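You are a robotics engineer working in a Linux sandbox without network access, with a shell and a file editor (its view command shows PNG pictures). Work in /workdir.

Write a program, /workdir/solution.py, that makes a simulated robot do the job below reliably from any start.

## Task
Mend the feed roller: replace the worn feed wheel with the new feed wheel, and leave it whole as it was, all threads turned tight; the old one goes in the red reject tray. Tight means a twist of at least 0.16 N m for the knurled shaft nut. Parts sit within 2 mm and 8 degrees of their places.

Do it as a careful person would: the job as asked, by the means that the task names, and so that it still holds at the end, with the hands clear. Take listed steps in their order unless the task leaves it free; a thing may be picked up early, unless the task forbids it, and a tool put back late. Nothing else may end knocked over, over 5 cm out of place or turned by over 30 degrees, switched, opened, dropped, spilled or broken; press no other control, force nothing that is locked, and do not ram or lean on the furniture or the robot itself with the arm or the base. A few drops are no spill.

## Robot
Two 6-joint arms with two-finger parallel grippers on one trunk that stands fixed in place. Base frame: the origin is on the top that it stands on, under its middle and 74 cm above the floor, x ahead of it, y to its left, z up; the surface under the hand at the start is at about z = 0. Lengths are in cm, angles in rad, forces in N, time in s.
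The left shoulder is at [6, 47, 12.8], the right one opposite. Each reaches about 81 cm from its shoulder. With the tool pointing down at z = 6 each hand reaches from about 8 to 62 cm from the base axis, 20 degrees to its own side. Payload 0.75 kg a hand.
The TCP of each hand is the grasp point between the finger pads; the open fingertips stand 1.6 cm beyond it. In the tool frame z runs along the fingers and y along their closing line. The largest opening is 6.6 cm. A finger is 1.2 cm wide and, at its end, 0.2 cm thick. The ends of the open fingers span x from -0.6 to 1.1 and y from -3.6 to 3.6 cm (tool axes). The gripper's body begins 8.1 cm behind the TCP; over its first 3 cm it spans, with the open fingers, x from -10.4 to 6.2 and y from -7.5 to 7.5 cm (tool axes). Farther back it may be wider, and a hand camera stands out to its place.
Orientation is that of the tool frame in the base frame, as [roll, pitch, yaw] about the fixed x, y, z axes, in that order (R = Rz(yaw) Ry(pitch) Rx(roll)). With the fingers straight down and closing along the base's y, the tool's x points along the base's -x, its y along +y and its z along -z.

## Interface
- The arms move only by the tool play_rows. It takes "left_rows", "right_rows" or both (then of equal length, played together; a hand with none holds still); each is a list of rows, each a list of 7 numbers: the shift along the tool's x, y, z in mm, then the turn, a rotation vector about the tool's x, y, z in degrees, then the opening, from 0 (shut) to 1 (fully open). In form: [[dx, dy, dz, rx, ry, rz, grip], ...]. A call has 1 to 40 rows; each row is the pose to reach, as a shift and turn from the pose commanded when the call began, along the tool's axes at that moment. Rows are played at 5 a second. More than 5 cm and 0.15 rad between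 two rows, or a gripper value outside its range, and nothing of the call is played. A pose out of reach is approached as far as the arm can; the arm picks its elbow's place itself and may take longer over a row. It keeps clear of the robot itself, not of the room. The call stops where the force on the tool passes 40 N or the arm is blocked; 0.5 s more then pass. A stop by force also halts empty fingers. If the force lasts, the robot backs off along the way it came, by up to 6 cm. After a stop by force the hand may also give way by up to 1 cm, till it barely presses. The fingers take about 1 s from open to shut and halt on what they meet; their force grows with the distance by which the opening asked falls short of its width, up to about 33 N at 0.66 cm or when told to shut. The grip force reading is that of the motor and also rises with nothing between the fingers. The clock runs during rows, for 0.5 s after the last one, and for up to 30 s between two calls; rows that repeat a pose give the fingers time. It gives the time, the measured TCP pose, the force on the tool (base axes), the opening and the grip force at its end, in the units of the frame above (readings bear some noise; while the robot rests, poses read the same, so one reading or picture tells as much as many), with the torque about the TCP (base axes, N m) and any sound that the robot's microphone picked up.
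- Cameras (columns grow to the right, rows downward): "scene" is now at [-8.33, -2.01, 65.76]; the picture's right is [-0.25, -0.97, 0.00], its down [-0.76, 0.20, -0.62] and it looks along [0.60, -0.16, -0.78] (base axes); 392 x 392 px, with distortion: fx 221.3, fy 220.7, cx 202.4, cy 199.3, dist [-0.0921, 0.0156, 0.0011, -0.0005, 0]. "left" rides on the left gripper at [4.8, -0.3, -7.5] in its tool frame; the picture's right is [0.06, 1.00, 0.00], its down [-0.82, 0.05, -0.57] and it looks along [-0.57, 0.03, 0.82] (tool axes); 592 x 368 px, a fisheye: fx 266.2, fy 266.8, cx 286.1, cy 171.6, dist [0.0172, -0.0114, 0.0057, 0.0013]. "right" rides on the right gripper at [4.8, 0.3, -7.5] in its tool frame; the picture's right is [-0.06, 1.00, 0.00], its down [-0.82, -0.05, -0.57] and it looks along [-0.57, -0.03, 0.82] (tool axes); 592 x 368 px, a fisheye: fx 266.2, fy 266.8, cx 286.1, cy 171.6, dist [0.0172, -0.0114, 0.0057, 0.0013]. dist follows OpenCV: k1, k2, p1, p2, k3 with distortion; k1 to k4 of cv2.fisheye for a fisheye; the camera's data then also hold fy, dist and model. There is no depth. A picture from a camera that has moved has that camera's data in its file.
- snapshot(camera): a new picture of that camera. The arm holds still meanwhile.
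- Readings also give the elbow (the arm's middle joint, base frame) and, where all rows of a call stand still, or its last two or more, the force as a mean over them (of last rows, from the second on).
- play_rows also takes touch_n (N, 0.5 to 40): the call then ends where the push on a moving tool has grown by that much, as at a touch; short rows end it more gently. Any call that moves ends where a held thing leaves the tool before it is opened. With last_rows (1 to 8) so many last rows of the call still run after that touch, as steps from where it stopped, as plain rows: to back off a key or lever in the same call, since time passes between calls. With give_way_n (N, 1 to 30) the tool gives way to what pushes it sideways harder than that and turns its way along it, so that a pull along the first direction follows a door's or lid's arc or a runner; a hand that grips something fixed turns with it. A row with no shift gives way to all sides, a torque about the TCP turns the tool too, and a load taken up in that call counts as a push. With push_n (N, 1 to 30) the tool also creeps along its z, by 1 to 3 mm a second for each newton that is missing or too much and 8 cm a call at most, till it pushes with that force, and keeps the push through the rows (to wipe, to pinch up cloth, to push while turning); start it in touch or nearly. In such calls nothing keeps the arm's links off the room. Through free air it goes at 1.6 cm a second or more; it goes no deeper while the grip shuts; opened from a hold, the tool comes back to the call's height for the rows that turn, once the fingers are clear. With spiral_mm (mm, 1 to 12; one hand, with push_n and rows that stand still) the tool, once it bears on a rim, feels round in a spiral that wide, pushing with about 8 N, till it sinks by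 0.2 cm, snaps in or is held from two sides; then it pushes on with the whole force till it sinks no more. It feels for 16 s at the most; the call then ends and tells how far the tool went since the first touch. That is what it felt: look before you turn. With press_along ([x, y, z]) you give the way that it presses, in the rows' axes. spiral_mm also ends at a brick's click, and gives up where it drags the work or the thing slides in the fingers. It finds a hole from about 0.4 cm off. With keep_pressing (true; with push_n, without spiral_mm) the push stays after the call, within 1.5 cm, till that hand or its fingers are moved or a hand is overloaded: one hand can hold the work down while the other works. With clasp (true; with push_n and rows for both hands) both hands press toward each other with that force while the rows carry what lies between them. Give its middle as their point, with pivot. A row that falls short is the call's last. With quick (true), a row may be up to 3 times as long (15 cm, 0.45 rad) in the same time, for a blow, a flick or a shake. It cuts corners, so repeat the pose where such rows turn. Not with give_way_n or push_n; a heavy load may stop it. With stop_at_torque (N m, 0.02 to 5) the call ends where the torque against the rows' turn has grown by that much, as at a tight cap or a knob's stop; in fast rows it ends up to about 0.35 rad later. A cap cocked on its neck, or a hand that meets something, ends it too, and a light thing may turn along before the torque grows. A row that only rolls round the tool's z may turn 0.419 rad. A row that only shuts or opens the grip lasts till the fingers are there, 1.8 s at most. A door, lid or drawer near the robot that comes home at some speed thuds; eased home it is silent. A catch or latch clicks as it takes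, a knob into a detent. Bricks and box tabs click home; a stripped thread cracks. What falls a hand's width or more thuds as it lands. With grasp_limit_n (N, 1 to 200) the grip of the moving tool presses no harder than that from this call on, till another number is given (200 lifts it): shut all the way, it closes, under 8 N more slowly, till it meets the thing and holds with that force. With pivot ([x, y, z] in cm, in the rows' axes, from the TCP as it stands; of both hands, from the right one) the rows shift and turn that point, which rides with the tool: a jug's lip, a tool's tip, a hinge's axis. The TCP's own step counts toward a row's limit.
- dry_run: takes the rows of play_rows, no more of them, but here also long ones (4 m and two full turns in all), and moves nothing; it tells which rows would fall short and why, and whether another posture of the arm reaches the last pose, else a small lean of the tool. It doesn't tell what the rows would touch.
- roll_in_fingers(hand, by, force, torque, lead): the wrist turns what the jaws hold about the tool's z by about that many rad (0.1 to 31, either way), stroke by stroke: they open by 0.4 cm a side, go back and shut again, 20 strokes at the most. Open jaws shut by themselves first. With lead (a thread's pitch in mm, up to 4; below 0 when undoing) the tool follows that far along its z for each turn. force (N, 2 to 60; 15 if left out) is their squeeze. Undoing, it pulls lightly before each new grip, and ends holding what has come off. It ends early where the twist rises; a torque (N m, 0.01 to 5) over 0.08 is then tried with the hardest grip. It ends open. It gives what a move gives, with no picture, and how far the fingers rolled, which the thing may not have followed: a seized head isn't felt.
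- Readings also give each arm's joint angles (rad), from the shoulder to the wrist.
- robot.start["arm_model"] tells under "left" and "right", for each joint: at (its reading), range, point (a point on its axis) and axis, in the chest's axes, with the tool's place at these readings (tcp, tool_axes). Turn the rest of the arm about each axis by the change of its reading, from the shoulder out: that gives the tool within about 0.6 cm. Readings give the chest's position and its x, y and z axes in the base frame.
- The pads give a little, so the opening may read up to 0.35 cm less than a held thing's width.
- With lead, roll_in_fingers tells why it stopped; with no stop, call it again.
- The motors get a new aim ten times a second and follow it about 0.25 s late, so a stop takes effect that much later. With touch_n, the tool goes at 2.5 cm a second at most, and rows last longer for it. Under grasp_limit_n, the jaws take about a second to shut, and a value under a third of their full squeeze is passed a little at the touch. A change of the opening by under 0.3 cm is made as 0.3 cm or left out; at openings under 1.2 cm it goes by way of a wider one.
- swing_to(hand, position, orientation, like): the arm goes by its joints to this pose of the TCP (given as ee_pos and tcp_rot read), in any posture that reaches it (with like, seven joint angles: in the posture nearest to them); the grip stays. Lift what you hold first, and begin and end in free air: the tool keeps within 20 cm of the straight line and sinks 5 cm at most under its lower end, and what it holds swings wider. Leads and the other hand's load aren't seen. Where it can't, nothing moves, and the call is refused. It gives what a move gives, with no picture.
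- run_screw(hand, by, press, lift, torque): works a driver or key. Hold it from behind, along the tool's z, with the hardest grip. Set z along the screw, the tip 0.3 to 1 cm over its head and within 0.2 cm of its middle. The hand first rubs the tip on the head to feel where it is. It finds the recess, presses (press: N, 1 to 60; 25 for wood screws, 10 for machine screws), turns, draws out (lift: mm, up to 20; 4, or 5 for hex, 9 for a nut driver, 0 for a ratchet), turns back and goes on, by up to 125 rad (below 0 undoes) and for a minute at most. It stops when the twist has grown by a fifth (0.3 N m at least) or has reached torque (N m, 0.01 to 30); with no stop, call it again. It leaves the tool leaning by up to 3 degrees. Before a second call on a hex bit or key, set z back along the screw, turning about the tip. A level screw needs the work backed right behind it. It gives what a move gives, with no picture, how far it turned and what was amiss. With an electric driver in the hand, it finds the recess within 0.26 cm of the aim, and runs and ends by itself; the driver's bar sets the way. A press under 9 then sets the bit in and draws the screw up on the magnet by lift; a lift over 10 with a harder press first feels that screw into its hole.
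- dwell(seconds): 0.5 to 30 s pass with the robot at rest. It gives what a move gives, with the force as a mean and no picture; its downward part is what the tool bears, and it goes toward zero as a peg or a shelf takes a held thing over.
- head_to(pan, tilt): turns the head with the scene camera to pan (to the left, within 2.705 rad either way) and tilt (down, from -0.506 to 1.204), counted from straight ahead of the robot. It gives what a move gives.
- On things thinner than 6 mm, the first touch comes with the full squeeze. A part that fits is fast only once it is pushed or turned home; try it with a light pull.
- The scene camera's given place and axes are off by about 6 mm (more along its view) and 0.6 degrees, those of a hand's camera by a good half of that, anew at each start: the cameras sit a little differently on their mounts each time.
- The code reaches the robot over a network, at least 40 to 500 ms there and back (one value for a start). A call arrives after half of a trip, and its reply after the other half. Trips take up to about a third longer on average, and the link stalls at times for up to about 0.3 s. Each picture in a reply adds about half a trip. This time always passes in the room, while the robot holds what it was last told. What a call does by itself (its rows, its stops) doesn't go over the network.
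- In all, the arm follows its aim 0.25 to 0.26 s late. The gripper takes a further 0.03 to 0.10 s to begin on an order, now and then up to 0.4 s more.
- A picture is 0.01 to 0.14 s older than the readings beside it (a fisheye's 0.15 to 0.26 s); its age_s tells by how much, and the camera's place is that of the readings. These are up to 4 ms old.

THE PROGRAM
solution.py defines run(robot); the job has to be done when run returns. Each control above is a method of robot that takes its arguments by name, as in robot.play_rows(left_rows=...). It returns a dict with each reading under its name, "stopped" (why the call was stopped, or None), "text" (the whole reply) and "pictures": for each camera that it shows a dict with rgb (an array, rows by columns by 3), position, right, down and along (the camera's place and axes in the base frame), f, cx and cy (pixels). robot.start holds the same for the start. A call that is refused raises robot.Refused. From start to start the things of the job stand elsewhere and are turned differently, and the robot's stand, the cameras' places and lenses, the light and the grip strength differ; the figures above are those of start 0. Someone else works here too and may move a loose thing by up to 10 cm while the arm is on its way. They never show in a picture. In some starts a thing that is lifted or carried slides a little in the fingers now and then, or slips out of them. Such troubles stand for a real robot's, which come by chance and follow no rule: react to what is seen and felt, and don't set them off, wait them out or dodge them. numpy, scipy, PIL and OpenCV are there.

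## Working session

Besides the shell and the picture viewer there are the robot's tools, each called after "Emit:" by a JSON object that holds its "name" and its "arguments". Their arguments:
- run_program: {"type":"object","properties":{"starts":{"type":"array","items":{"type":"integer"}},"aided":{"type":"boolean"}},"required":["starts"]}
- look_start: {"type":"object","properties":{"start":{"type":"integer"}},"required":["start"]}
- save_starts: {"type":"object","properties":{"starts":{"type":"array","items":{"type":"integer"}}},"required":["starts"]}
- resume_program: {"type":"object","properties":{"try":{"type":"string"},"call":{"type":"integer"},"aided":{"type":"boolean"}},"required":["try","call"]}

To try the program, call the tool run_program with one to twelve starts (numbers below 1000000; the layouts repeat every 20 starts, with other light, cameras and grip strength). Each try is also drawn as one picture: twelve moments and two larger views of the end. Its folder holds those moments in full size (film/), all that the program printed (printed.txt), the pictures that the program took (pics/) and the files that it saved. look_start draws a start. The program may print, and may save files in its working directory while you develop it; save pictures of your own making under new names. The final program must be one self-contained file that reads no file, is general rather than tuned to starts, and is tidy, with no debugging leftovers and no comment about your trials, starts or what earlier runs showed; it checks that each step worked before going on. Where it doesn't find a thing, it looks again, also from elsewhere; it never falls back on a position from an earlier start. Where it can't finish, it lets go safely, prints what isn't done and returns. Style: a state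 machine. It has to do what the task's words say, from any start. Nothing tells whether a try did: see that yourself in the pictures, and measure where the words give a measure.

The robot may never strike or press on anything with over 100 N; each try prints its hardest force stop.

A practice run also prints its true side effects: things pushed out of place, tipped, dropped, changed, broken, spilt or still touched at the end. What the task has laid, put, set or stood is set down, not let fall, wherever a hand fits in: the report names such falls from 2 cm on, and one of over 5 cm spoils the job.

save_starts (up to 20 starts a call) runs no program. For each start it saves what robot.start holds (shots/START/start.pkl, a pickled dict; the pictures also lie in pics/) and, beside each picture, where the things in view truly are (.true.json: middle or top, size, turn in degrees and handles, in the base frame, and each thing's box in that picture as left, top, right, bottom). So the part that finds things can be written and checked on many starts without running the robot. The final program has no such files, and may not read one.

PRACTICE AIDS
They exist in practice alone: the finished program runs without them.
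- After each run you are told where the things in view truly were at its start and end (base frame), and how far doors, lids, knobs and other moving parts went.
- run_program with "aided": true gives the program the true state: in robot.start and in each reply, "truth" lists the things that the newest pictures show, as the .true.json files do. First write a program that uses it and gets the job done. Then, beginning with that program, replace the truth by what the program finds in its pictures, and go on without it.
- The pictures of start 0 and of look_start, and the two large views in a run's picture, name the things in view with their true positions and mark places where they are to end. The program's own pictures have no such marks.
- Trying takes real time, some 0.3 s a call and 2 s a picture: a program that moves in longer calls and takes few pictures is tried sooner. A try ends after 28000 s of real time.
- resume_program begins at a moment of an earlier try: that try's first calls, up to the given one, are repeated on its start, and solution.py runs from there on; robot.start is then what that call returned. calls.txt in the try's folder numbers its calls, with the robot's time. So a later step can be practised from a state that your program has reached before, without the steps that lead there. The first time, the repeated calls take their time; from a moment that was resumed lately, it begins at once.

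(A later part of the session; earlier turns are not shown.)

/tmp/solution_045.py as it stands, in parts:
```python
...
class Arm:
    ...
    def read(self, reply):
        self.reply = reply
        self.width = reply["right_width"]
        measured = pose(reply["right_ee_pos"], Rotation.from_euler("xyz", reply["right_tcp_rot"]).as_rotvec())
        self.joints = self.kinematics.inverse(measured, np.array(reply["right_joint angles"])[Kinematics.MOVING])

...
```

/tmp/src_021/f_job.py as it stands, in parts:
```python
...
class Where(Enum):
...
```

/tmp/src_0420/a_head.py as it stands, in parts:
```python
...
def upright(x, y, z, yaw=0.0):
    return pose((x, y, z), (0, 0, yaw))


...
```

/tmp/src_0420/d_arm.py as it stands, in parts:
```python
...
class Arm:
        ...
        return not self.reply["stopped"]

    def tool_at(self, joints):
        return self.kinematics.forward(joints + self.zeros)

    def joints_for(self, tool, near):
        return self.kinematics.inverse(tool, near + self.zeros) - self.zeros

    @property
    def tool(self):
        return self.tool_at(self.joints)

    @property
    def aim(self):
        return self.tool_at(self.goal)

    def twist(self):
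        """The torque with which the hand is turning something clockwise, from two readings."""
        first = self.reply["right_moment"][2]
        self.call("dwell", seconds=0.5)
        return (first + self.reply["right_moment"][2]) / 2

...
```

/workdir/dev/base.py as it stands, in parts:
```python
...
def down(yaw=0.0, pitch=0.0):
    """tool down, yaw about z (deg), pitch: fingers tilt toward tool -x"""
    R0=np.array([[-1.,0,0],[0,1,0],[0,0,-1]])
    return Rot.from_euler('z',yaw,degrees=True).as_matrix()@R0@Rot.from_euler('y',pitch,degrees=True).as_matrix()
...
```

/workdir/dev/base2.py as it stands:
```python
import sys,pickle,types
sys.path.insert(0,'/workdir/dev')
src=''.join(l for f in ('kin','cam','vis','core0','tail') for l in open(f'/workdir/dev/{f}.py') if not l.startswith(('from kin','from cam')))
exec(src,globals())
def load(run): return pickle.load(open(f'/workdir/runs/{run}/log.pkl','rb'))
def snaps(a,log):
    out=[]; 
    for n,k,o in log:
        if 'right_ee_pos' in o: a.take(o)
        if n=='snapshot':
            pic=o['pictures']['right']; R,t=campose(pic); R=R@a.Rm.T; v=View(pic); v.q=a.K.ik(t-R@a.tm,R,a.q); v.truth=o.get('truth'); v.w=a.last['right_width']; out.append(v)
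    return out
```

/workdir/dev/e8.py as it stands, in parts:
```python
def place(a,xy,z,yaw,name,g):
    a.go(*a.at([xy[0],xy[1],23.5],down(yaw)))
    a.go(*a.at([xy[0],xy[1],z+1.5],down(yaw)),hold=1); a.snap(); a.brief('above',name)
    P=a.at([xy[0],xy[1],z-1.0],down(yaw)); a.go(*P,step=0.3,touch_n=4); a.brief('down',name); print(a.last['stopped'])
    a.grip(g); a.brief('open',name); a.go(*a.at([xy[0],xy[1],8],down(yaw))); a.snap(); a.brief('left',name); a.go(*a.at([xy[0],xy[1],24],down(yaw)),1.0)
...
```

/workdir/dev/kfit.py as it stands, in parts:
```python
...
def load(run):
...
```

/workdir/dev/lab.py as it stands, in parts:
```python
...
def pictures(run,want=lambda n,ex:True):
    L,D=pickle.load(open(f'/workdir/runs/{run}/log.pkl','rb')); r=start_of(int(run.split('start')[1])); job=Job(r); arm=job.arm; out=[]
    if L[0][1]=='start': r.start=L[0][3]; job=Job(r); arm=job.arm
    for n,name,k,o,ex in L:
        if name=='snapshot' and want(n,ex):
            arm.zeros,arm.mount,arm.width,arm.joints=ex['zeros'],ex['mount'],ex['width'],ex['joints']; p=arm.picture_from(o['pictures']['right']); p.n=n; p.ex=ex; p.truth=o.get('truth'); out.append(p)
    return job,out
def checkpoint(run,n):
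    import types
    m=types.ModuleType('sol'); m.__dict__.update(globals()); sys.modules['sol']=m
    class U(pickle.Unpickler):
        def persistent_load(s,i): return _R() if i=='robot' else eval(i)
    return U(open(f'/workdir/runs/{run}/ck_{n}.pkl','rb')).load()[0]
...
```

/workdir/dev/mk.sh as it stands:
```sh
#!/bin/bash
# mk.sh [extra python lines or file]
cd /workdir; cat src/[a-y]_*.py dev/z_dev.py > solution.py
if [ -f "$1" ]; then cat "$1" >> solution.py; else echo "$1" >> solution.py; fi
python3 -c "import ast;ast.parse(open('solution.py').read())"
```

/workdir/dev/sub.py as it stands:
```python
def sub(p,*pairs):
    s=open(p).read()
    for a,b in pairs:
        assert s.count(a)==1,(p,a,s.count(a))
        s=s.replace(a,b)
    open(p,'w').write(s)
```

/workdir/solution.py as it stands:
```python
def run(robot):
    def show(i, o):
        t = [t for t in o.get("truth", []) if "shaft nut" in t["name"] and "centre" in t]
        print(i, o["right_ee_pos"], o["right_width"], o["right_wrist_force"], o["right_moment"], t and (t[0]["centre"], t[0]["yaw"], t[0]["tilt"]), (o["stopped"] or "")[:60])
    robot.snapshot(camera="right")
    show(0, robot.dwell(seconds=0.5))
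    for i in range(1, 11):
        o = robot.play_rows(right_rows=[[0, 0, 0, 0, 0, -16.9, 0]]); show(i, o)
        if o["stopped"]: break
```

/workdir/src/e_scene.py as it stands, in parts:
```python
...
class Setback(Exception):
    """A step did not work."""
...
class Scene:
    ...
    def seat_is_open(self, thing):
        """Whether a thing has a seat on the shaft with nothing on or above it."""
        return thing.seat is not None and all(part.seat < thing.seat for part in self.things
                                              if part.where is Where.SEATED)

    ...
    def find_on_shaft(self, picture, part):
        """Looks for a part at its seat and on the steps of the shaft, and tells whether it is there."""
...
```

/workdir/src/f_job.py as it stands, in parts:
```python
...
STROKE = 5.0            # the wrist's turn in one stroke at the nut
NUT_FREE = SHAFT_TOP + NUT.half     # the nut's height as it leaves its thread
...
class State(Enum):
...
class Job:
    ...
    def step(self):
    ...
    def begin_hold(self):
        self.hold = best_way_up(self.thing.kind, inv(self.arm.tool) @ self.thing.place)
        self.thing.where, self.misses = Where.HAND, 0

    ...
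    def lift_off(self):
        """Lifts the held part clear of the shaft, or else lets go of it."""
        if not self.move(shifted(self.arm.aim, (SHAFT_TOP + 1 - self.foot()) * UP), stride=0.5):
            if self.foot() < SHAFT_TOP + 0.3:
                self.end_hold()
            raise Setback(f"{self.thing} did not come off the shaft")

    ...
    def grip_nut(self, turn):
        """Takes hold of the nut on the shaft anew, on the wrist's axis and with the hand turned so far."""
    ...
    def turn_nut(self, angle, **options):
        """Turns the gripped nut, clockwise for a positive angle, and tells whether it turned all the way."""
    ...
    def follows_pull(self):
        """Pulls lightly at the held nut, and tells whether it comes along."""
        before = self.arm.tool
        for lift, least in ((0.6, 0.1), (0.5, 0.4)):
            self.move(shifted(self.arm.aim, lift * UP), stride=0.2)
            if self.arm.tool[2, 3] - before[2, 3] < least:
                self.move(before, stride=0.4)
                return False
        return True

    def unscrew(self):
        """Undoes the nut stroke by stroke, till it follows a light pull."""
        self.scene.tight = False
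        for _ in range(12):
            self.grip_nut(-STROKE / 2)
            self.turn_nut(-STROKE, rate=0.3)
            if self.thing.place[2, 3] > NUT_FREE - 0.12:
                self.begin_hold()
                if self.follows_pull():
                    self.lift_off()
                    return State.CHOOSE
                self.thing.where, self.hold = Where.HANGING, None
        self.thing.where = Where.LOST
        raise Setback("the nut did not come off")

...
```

```bash
cd /workdir; python - <<'E'
import sys; sys.path.insert(0,'dev'); sys.dont_write_bytecode=True
from sub import sub
sub('src/d_arm.py',
("""    def twist(self):""","""    @property
    def drag(self):
        \"\"\"The force with which something holds the hand down.\"\"\"
        return -self.reply["right_wrist_force"][2]

    def twist(self):"""))
sub('src/f_job.py',
("""        \"\"\"Pulls lightly at the held nut, and tells whether it comes along.\"\"\"
""","""        \"\"\"Pulls lightly at the held nut, and tells whether it comes along. Pads that only slide on it drag.\"\"\"
"""),
("""            if self.arm.tool[2, 3] - before[2, 3] < least:
""","""            if self.arm.tool[2, 3] - before[2, 3] < least or self.arm.drag > 13:
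"""),
("""        \"\"\"Undoes the nut stroke by stroke, till it follows a light pull.\"\"\"
        self.scene.tight = False
        for _ in range(12):
            self.grip_nut(-STROKE / 2)
            self.turn_nut(-STROKE, rate=0.3)
            if self.thing.place[2, 3] > NUT_FREE - 0.12:
                self.begin_hold()
                if self.follows_pull():
                    self.lift_off()
                    return State.CHOOSE
                self.thing.where, self.hold = Where.HANGING, None
        self.thing.where = Where.LOST
""","""        \"\"\"Undoes the nut stroke by stroke, till it follows a light pull. One that sits on the very end of the
        thread may jam there, so it is first turned in a little.\"\"\"
        nut, self.scene.tight = self.thing, False
        if nut.place[2, 3] > NUT_FREE - 0.3:
            self.grip_nut(0.0)
            self.turn_nut(STROKE / 2, rate=0.2, stop_at_torque=0.12)
        for _ in range(12):
            self.grip_nut(-STROKE / 2)
            if not self.turn_nut(-STROKE, rate=0.3, stop_at_torque=0.2 if nut.place[2, 3] > nut.seat + 0.3 else 1.0):
                raise Setback("the nut jammed")
            if nut.place[2, 3] > NUT_FREE - 0.12:
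                self.begin_hold()
                if self.follows_pull():
                    self.lift_off()
                    return State.CHOOSE
                nut.where, self.hold = Where.HANGING, None
        nut.where = Where.LOST
"""))
E
awk 'length>120' src/*.py; ls runs/050_start2001/ck_36* runs/050_start2002/ck_{29,30}*; dev/mk.sh "RESUME=('050_start2001',367)"; python - <<'E'
import pickle,glob
m=[]
for r in sorted(glob.glob('/workdir/runs/04[23]_*')):
    L,_=pickle.load(open(r+'/log.pkl','rb'))
    m.append(max(abs(o['right_moment'][2]) for n,name,k,o,ex in L if ex.get('state')=='UNSCREW' and len(k.get('right_rows',[]))==17 and k['right_rows'][-1][6]==0))
print(m)
E
```

```text
runs/050_start2001/ck_362.pkl
runs/050_start2001/ck_367.pkl
runs/050_start2002/ck_293.pkl
runs/050_start2002/ck_300.pkl
runs/050_start2002/ck_308.pkl
runs/050_start2002/ck_309.pkl
[0.08, 0.07, 0.08, 0.06, 0.05, 0.05, 0.08, 0.07, 0.04, 0.05, 0.08, 0.06, 0.04, 0.06, 0.07, 0.1, 0.07, 0.07, 0.09, 0.06]
```

Emit:
{"name": "resume_program", "arguments": {"try": "050_start2001", "call": 367, "aided": true}}

```text
start 2001: the program ran to its end; ended at 917 s after 91 calls; force stops 0; side effects: none; picture: runs/052_start2001/film.png
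truly, at the start (base frame, cm): feed wheel middle [39.6, -14.5, 5.6], turned -90.0 degrees; wheel spacer middle [39.6, -14.5, 7.6], turned -90.0 degrees; feed wheel middle [29.0, -17.7, 1.2], turned 5.0 degrees; wheel spacer middle [39.6, -14.5, 11.6], turned -90.0 degrees; feed wheel middle [39.6, -14.5, 13.6], turned -90.0 degrees; chain sprocket middle [39.6, -14.5, 16.8], turned -90.0 degrees; knurled shaft nut middle [39.6, -14.5, 18.3], turned -90.0 degrees; worn feed wheel middle [39.6, -14.5, 9.6], turned -90.0 degrees; red reject tray top [50.6, -0.5, 0.4], turned -90.0 degrees; rail thumb nut middle [28.6, 41.5, 2.7], turned -90.0 degrees; terminal rail middle [34.1, 39.0, 3.1], turned -90.0 degrees; rail thumb nut middle [28.6, 36.5, 2.7], turned -90.0 degrees; housing end plate middle [40.6, 39.0, 3.4], turned -90.0 degrees; cable grommet middle [23.9, 34.0, 2.7], turned -90.0 degrees; housing parts board middle [35.1, 39.0, 1.3], turned -90.0 degrees; housing end plate middle [46.1, 39.0, 3.4], turned -90.0 degrees
truly, at the end (base frame, cm): feed wheel middle [39.6, -14.5, 5.6], turned -90.0 degrees; wheel spacer middle [39.6, -14.5, 7.6], turned -90.0 degrees; feed wheel middle [39.6, -14.5, 9.6], turned -151.0 degrees; wheel spacer middle [39.6, -14.5, 11.6], turned 27.0 degrees; feed wheel middle [39.6, -14.5, 13.6], turned -150.0 degrees; chain sprocket middle [39.6, -14.5, 16.8], turned -90.0 degrees; knurled shaft nut middle [39.6, -14.5, 18.3], turned 151.0 degrees; worn feed wheel middle [50.8, -0.7, 1.6], turned -89.0 degrees; red reject tray top [50.6, -0.5, 0.4], turned -90.0 degrees; rail thumb nut middle [28.6, 41.5, 2.7], turned -90.0 degrees; terminal rail middle [34.1, 39.0, 3.1], turned -90.0 degrees; rail thumb nut middle [28.6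, 36.5, 2.7], turned -90.0 degrees; housing end plate middle [40.6, 39.0, 3.4], turned -90.0 degrees; cable grommet middle [23.9, 34.0, 2.7], turned -90.0 degrees; housing parts board middle [35.1, 39.0, 1.3], turned -90.0 degrees; housing end plate middle [46.1, 39.0, 3.4], turned -90.0 degrees
truly, parts that move: housing front flange turns from 0 (shut) to 110 (open) degrees: -0 at the start, -0 to -0 on the way, -0 at the end; housing rear flange turns from 0 (shut) to 110 (open) degrees: -0 at the start, -0 to -0 on the way, -0 at the end
The roller is mended.
calls 458 t=917.1 real=126
```

```bash
cd /workdir; grep -E "==|pull|SETBACK|STOP" runs/052_start2001/dev.txt | cut -c1-110 | head -12; dev/mk.sh "RESUME=('050_start2002',300)"
```

```text
367 == UNSCREW the nut t=739.8 real=0
380   pull True part [ 0.02  0.06 20.31] yaw 0.6 tilt 0.3 F [-2.1, -2.5, -2.9] Mz -0.01 w 2.89  err [-0.08 -0.
381 == SCREW_ON the nut t=765.2 real=18
390   pull False part [ 0.05  0.08 18.91] yaw 74.3 tilt 0.4 F [6.2, 5.2, 2.6] Mz -0.04 w 2.89  err [0.05 0.08 
390 == RUN_DOWN the nut t=785.3 real=37
426   STOP stopped in row 18 (right hand): the torque grew by the amount asked; the commanded pose is now the 
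426   stroke False 18.34 j6 -0.49 F [1.5, 1.7, 3.9] Mz -0.18 w 2.89 STOP err [0.   0.   0.04] yawerr 0.0 ttilt
426 == TIGHTEN the nut t=872.1 real=95
453 == INSPECT  t=906.0 real=120
457 == WITHDRAW  t=912.8 real=125
```

Emit:
{"name": "resume_program", "arguments": {"try": "050_start2002", "call": 300, "aided": true}}

```text
start 2002: the program ran to its end; ended at 676 s after 60 calls; force stops 0; side effects: none; picture: runs/053_start2002/film.png
truly, at the start (base frame, cm): feed wheel middle [34.6, -19.5, 5.6], turned -90.0 degrees; wheel spacer middle [34.6, -19.5, 7.6], turned -90.0 degrees; feed wheel middle [33.3, -31.4, 1.2], turned -47.0 degrees; wheel spacer middle [34.6, -19.5, 11.6], turned -90.0 degrees; feed wheel middle [34.6, -19.5, 13.6], turned -90.0 degrees; ball bearing middle [34.6, -19.5, 15.4], turned -90.0 degrees; chain sprocket middle [34.6, -19.5, 16.8], turned -90.0 degrees; knurled shaft nut middle [34.6, -19.5, 18.3], turned -90.0 degrees; worn feed wheel middle [34.6, -19.5, 9.6], turned -90.0 degrees; red reject tray top [45.6, -5.5, 0.4], turned -90.0 degrees; housing end plate middle [35.6, 34.0, 3.4], turned -90.0 degrees; rail thumb nut middle [23.6, 36.5, 2.7], turned -90.0 degrees; terminal rail middle [29.1, 34.0, 3.1], turned -90.0 degrees; housing end plate middle [41.1, 34.0, 3.4], turned -90.0 degrees; rail thumb nut middle [23.6, 31.5, 2.7], turned -90.0 degrees; housing parts board middle [30.1, 34.0, 1.3], turned -90.0 degrees
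truly, at the end (base frame, cm): feed wheel middle [34.6, -19.5, 5.6], turned -90.0 degrees; wheel spacer middle [34.6, -19.5, 7.6], turned -90.0 degrees; feed wheel middle [34.6, -19.5, 9.6], turned 30.0 degrees; wheel spacer middle [34.6, -19.5, 11.6], turned -96.0 degrees; feed wheel middle [34.6, -19.5, 13.6], turned -91.0 degrees; ball bearing middle [34.6, -19.5, 15.4], turned -90.0 degrees; chain sprocket middle [34.6, -19.5, 16.8], turned -90.0 degrees; knurled shaft nut middle [34.6, -19.5, 18.3], turned -52.0 degrees; worn feed wheel middle [45.5, -5.6, 1.6], turned 73.0 degrees; red reject tray top [45.6, -5.5, 0.4], turned -90.0 degrees; housing end plate middle [35.6, 34.0, 3.4], turned -90.0 degrees; rail thumb nut middle [23.6, 36.5, 2.7], turned -90.0 degrees; terminal rail middle [29.1, 34.0, 3.1], turned -90.0 degrees; housing end plate middle [41.1, 34.0, 3.4], turned -90.0 degrees; rail thumb nut middle [23.6, 31.5, 2.7], turned -90.0 degrees; housing parts board middle [30.1, 34.0, 1.3], turned -90.0 degrees
truly, parts that move: housing rear flange turns from 0 (shut) to 110 (open) degrees: -0 at the start, -0 to -0 on the way, -0 at the end; housing front flange turns from 0 (shut) to 110 (open) degrees: -0 at the start, -0 to -0 on the way, -0 at the end
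The roller is mended.
calls 360 t=676.3 real=91
```

```bash
cd /workdir; grep -E "==|pull|SETBACK|twist" runs/053_start2002/dev.txt | cut -c1-120 | head -20; echo; grep -E "twist" runs/052_start2001/dev.txt | cut -c1-60 | tr '\n' ';'; cat src/[a-y]_*.py > solution.py; python3 -c "import ast;ast.parse(open('solution.py').read())"; echo; diff solution.py /tmp/solution_045.py
```

```text
300 == SCREW_ON the nut t=548.3 real=0
309   pull False part [-0.02 -0.04 18.89] yaw 81.1 tilt 0.3 F [3.2, 2.9, 1.3] Mz -0.05 w 2.84  err [-0.02 -0.04 -0.01] y
309 == RUN_DOWN the nut t=572.2 real=20
341 == TIGHTEN the nut t=648.3 real=73
343   twist 0.240 j6 -0.34 w 2.81
345   twist 0.230 j6 -0.29 w 2.81
347   twist 0.260 j6 -0.24 w 2.81
349   twist 0.310 j6 -0.19 w 2.81
356 == INSPECT  t=664.9 real=85
359 == WITHDRAW  t=670.8 real=89

428   twist 0.195 j6 -0.48 w 2.89;430   twist 0.255 j6 -0.43 w 2.89;432   twist 0.280 j6 -0.38 w 2.89;434   twist 0.285 j6 -0.33 w 2.89;436   twist 0.250 j6 -0.28 w 2.89;438   twist 0.225 j6 -0.23 w 2.89;440   twist 0.170 j6 -0.18 w 2.89;442   twist 0.070 j6 -0.11 w 2.81;444   twist 0.250 j6 -0.09 w 2.81;446   twist 0.300 j6 -0.03 w 2.81;
867,871d866
<     @property
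<     def drag(self):
<         """The force with which something holds the hand down."""
<         return -self.reply["right_wrist_force"][2]
< 
1065,1069d1059
<     def seat_is_open(self, thing):
<         """Whether a thing has a seat on the shaft with nothing on or above it."""
<         return thing.seat is not None and all(part.seat < thing.seat for part in self.things
<                                               if part.where is Where.SEATED)
< 
1352c1342
<         if self.hold is None and self.arm.opening == 0 and self.arm.width > 0.3:
---
>         if self.hold is None and self.arm.opening == 0:
1403,1404c1393
<         self.span = self.arm.width
<         if not -0.55 < self.span - width < 0.2:
---
>         if not -0.55 < self.arm.width - width < 0.2:
1410c1399
<         self.thing.where, self.misses = Where.HAND, 0
---
>         self.thing.where, self.span, self.misses = Where.HAND, self.arm.width, 0
1415,1418d1403
<     def emptied(self):
<         """Whether the fingers have shut past what they gripped."""
<         return self.arm.width < self.span - 0.65
< 
1420c1405
<         if self.hold is not None and self.emptied():
---
>         if self.hold is not None and self.arm.width < self.span - 0.65:
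1496c1481
<         """Looks for a lost thing wherever it may lie, and on the shaft: there first, if it was lost there."""
---
>         """Looks for a lost thing: on the shaft if it was lost there, and then wherever it may lie."""
1498,1499c1483
<         lost_at_shaft = last is not None and last[2, 3] > 5 and apart(last, self.scene.roller) < 10
<         if lost_at_shaft and self.examine_shaft(thing):
---
>         if last is not None and last[2, 3] > 5 and apart(last, self.scene.roller) < 10 and self.examine_shaft(thing):
1505,1506d1488
<         if not lost_at_shaft and self.scene.seat_is_open(thing) and self.examine_shaft(thing):
<             return State.CHOOSE
1745,1747d1726
<         if self.emptied():
<             self.thing.where = Where.LOST
<             raise Setback("the nut slipped from the fingers")
1751c1730
<         """Pulls lightly at the held nut, and tells whether it comes along. Pads that only slide on it drag."""
---
>         """Pulls lightly at the held nut, and tells whether it comes along."""
1755c1734
<             if self.arm.tool[2, 3] - before[2, 3] < least or self.arm.drag > 13:
---
>             if self.arm.tool[2, 3] - before[2, 3] < least:
1761,1766c1740,1741
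<         """Undoes the nut stroke by stroke, till it follows a light pull. One that sits on the very end of the
<         thread may jam there, so it is first turned in a little."""
<         nut, self.scene.tight = self.thing, False
<         if nut.place[2, 3] > NUT_FREE - 0.3:
<             self.grip_nut(0.0)
<             self.turn_nut(STROKE / 2, rate=0.2, stop_at_torque=0.12)
---
>         """Undoes the nut stroke by stroke, till it follows a light pull."""
>         self.scene.tight = False
1769,1771c1744,1745
<             if not self.turn_nut(-STROKE, rate=0.3, stop_at_torque=0.2 if nut.place[2, 3] > nut.seat + 0.3 else 1.0):
<                 raise Setback("the nut jammed")
<             if nut.place[2, 3] > NUT_FREE - 0.12:
---
>             self.turn_nut(-STROKE, rate=0.3)
>             if self.thing.place[2, 3] > NUT_FREE - 0.12:
1776,1777c1750,1751
<                 nut.where, self.hold = Where.HANGING, None
<         nut.where = Where.LOST
---
>                 self.thing.where, self.hold = Where.HANGING, None
>         self.thing.where = Where.LOST
```

```bash
cd /workdir; cat > dev/ghosts.py <<'E'
exec(open('/workdir/dev/lab.py').read())
import re
from multiprocessing import Pool
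# parts that are not on the shaft, looked for there
def one(run):
    run=run.split('/')[-1]; out=[]
    cks=sorted(int(re.findall(r'ck_(\d+)',f)[0]) for f in glob.glob(f'/workdir/runs/{run}/ck_*.pkl'))
    _,P=pictures(run,lambda n,ex:ex['state']=='PUT_ON' and ex['hold'] is None)
    for p in P:
        ck=min(c for c in cks if c>=p.n); sc=checkpoint(run,ck).scene; sc.sight_roller=lambda p:True
        for t in sc.things:
            if t.lying and sc.seat_is_open(t):
                w,pl=t.where,t.place; t.where=Where.LOST; ok=sc.find_on_shaft(p,t)
                out.append((t.kind.name,ok,f'{run[9:]}:{p.n} seat {t.seat} {t.where.name} {t.place[2,3]:.1f}')); t.where,t.place=w,pl
    return out
R=sum(Pool(2).map(one,[r for a in sys.argv[1:] for r in sorted(glob.glob(f'/workdir/runs/{a}_*'))],1),[])
print(sorted(Counter((k,r) for k,r,_ in R).items())); print([x for x in R if x[1]][:25])
E
python dev/ghosts.py 042 043
cat > /tmp/x.py <<'E'
RESUME=('050_start2001',367)
def EXPERIMENT(job):
    nut=job.scene.stack[-1]; nut.where=Where.LOST; nut.place=upright(24,-29,0.7); job.state=State.CHOOSE
    while job.state not in (State.DONE,State.SCREW_ON): job.state=job.step()
    print(job.state,nut.where,job.visits[State.SEARCH,nut])
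    job.run()
E
dev/mk.sh /tmp/x.py
```

```text
[(('bearing', False), 60), (('feed wheel', False), 40), (('nut', False), 100), (('spacer', False), 20), (('sprocket', False), 80)]
[]
```

Emit:
{"name": "resume_program", "arguments": {"try": "050_start2001", "call": 367, "aided": true}}

```text
start 2001: the program ran to its end; ended at 1131 s after 196 calls; force stops 0; side effects: none; picture: runs/054_start2001/film.png
truly, at the start (base frame, cm): feed wheel middle [39.6, -14.5, 5.6], turned -90.0 degrees; wheel spacer middle [39.6, -14.5, 7.6], turned -90.0 degrees; feed wheel middle [29.0, -17.7, 1.2], turned 5.0 degrees; wheel spacer middle [39.6, -14.5, 11.6], turned -90.0 degrees; feed wheel middle [39.6, -14.5, 13.6], turned -90.0 degrees; chain sprocket middle [39.6, -14.5, 16.8], turned -90.0 degrees; knurled shaft nut middle [39.6, -14.5, 18.3], turned -90.0 degrees; worn feed wheel middle [39.6, -14.5, 9.6], turned -90.0 degrees; red reject tray top [50.6, -0.5, 0.4], turned -90.0 degrees; rail thumb nut middle [28.6, 41.5, 2.7], turned -90.0 degrees; terminal rail middle [34.1, 39.0, 3.1], turned -90.0 degrees; rail thumb nut middle [28.6, 36.5, 2.7], turned -90.0 degrees; housing end plate middle [40.6, 39.0, 3.4], turned -90.0 degrees; cable grommet middle [23.9, 34.0, 2.7], turned -90.0 degrees; housing parts board middle [35.1, 39.0, 1.3], turned -90.0 degrees; housing end plate middle [46.1, 39.0, 3.4], turned -90.0 degrees
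truly, at the end (base frame, cm): feed wheel middle [39.6, -14.5, 5.6], turned -90.0 degrees; wheel spacer middle [39.6, -14.5, 7.6], turned -90.0 degrees; feed wheel middle [39.6, -14.5, 9.6], turned -151.0 degrees; wheel spacer middle [39.6, -14.5, 11.6], turned 27.0 degrees; feed wheel middle [39.6, -14.5, 13.6], turned -150.0 degrees; chain sprocket middle [39.6, -14.5, 16.8], turned -90.0 degrees; knurled shaft nut middle [39.6, -14.5, 18.3], turned 147.0 degrees; worn feed wheel middle [50.8, -0.7, 1.6], turned -89.0 degrees; red reject tray top [50.6, -0.5, 0.4], turned -90.0 degrees; rail thumb nut middle [28.6, 41.5, 2.7], turned -90.0 degrees; terminal rail middle [34.1, 39.0, 3.1], turned -90.0 degrees; rail thumb nut middle [28.6, 36.5, 2.7], turned -90.0 degrees; housing end plate middle [40.6, 39.0, 3.4], turned -90.0 degrees; cable grommet middle [23.9, 34.0, 2.7], turned -90.0 degrees; housing parts board middle [35.1, 39.0, 1.3], turned -90.0 degrees; housing end plate middle [46.1, 39.0, 3.4], turned -90.0 degrees
truly, parts that move: housing rear flange turns from 0 (shut) to 110 (open) degrees: -0 at the start, -0 to -0 on the way, -0 at the end; housing front flange turns from 0 (shut) to 110 (open) degrees: -0 at the start, -0 to -0 on the way, -0 at the end
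State.SCREW_ON Where.HAND 2
The roller is mended.
calls 563 t=1131.3 real=284
```

```bash
cd /workdir; ls src; cat src/[a-y]_*.py > solution.py; rm -rf __pycache__; python -c "import ast;ast.parse(open('solution.py').read());print('ok')"; wc solution.py; awk 'length>120' solution.py | wc -l; diff /tmp/solution_045.py solution.py; ls runs | tail -20
```

```text
a_head.py
b_vision.py
c_things.py
d_arm.py
e_scene.py
f_job.py
ok
 1844 10355 90179 solution.py
0
866a867,871
>     @property
>     def drag(self):
>         """The force with which something holds the hand down."""
>         return -self.reply["right_wrist_force"][2]
> 
1059a1065,1069
>     def seat_is_open(self, thing):
>         """Whether a thing has a seat on the shaft with nothing on or above it."""
>         return thing.seat is not None and all(part.seat < thing.seat for part in self.things
>                                               if part.where is Where.SEATED)
> 
1342c1352
<         if self.hold is None and self.arm.opening == 0:
---
>         if self.hold is None and self.arm.opening == 0 and self.arm.width > 0.3:
1393c1403,1404
<         if not -0.55 < self.arm.width - width < 0.2:
---
>         self.span = self.arm.width
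>         if not -0.55 < self.span - width < 0.2:
1399c1410
<         self.thing.where, self.span, self.misses = Where.HAND, self.arm.width, 0
---
>         self.thing.where, self.misses = Where.HAND, 0
1403a1415,1418
>     def emptied(self):
>         """Whether the fingers have shut past what they gripped."""
>         return self.arm.width < self.span - 0.65
> 
1405c1420
<         if self.hold is not None and self.arm.width < self.span - 0.65:
---
>         if self.hold is not None and self.emptied():
1481c1496
<         """Looks for a lost thing: on the shaft if it was lost there, and then wherever it may lie."""
---
>         """Looks for a lost thing wherever it may lie, and on the shaft: there first, if it was lost there."""
1483c1498,1499
<         if last is not None and last[2, 3] > 5 and apart(last, self.scene.roller) < 10 and self.examine_shaft(thing):
---
>         lost_at_shaft = last is not None and last[2, 3] > 5 and apart(last, self.scene.roller) < 10
>         if lost_at_shaft and self.examine_shaft(thing):
1488a1505,1506
>         if not lost_at_shaft and self.scene.seat_is_open(thing) and self.examine_shaft(thing):
>             return State.CHOOSE
1726a1745,1747
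>         if self.emptied():
>             self.thing.where = Where.LOST
>             raise Setback("the nut slipped from the fingers")
1730c1751
<         """Pulls lightly at the held nut, and tells whether it comes along."""
---
>         """Pulls lightly at the held nut, and tells whether it comes along. Pads that only slide on it drag."""
1734c1755
<             if self.arm.tool[2, 3] - before[2, 3] < least:
---
>             if self.arm.tool[2, 3] - before[2, 3] < least or self.arm.drag > 13:
1740,1741c1761,1766
<         """Undoes the nut stroke by stroke, till it follows a light pull."""
<         self.scene.tight = False
---
>         """Undoes the nut stroke by stroke, till it follows a light pull. One that sits on the very end of the
>         thread may jam there, so it is first turned in a little."""
>         nut, self.scene.tight = self.thing, False
>         if nut.place[2, 3] > NUT_FREE - 0.3:
>             self.grip_nut(0.0)
>             self.turn_nut(STROKE / 2, rate=0.2, stop_at_torque=0.12)
1744,1745c1769,1771
<             self.turn_nut(-STROKE, rate=0.3)
<             if self.thing.place[2, 3] > NUT_FREE - 0.12:
---
>             if not self.turn_nut(-STROKE, rate=0.3, stop_at_torque=0.2 if nut.place[2, 3] > nut.seat + 0.3 else 1.0):
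>                 raise Setback("the nut jammed")
>             if nut.place[2, 3] > NUT_FREE - 0.12:
1750,1751c1776,1777
<                 self.thing.where, self.hold = Where.HANGING, None
<         self.thing.where = Where.LOST
---
>                 nut.where, self.hold = Where.HANGING, None
>         nut.where = Where.LOST
046_start1323
046_start1324
046_start1325
046_start1326
046_start1327
046_start1328
046_start1329
047_start1327
048_start1327
049_start1327
050_start2000
050_start2001
050_start2002
050_start2003
050_start2004
050_start2006
051_start2001
052_start2001
053_start2002
054_start2001
```

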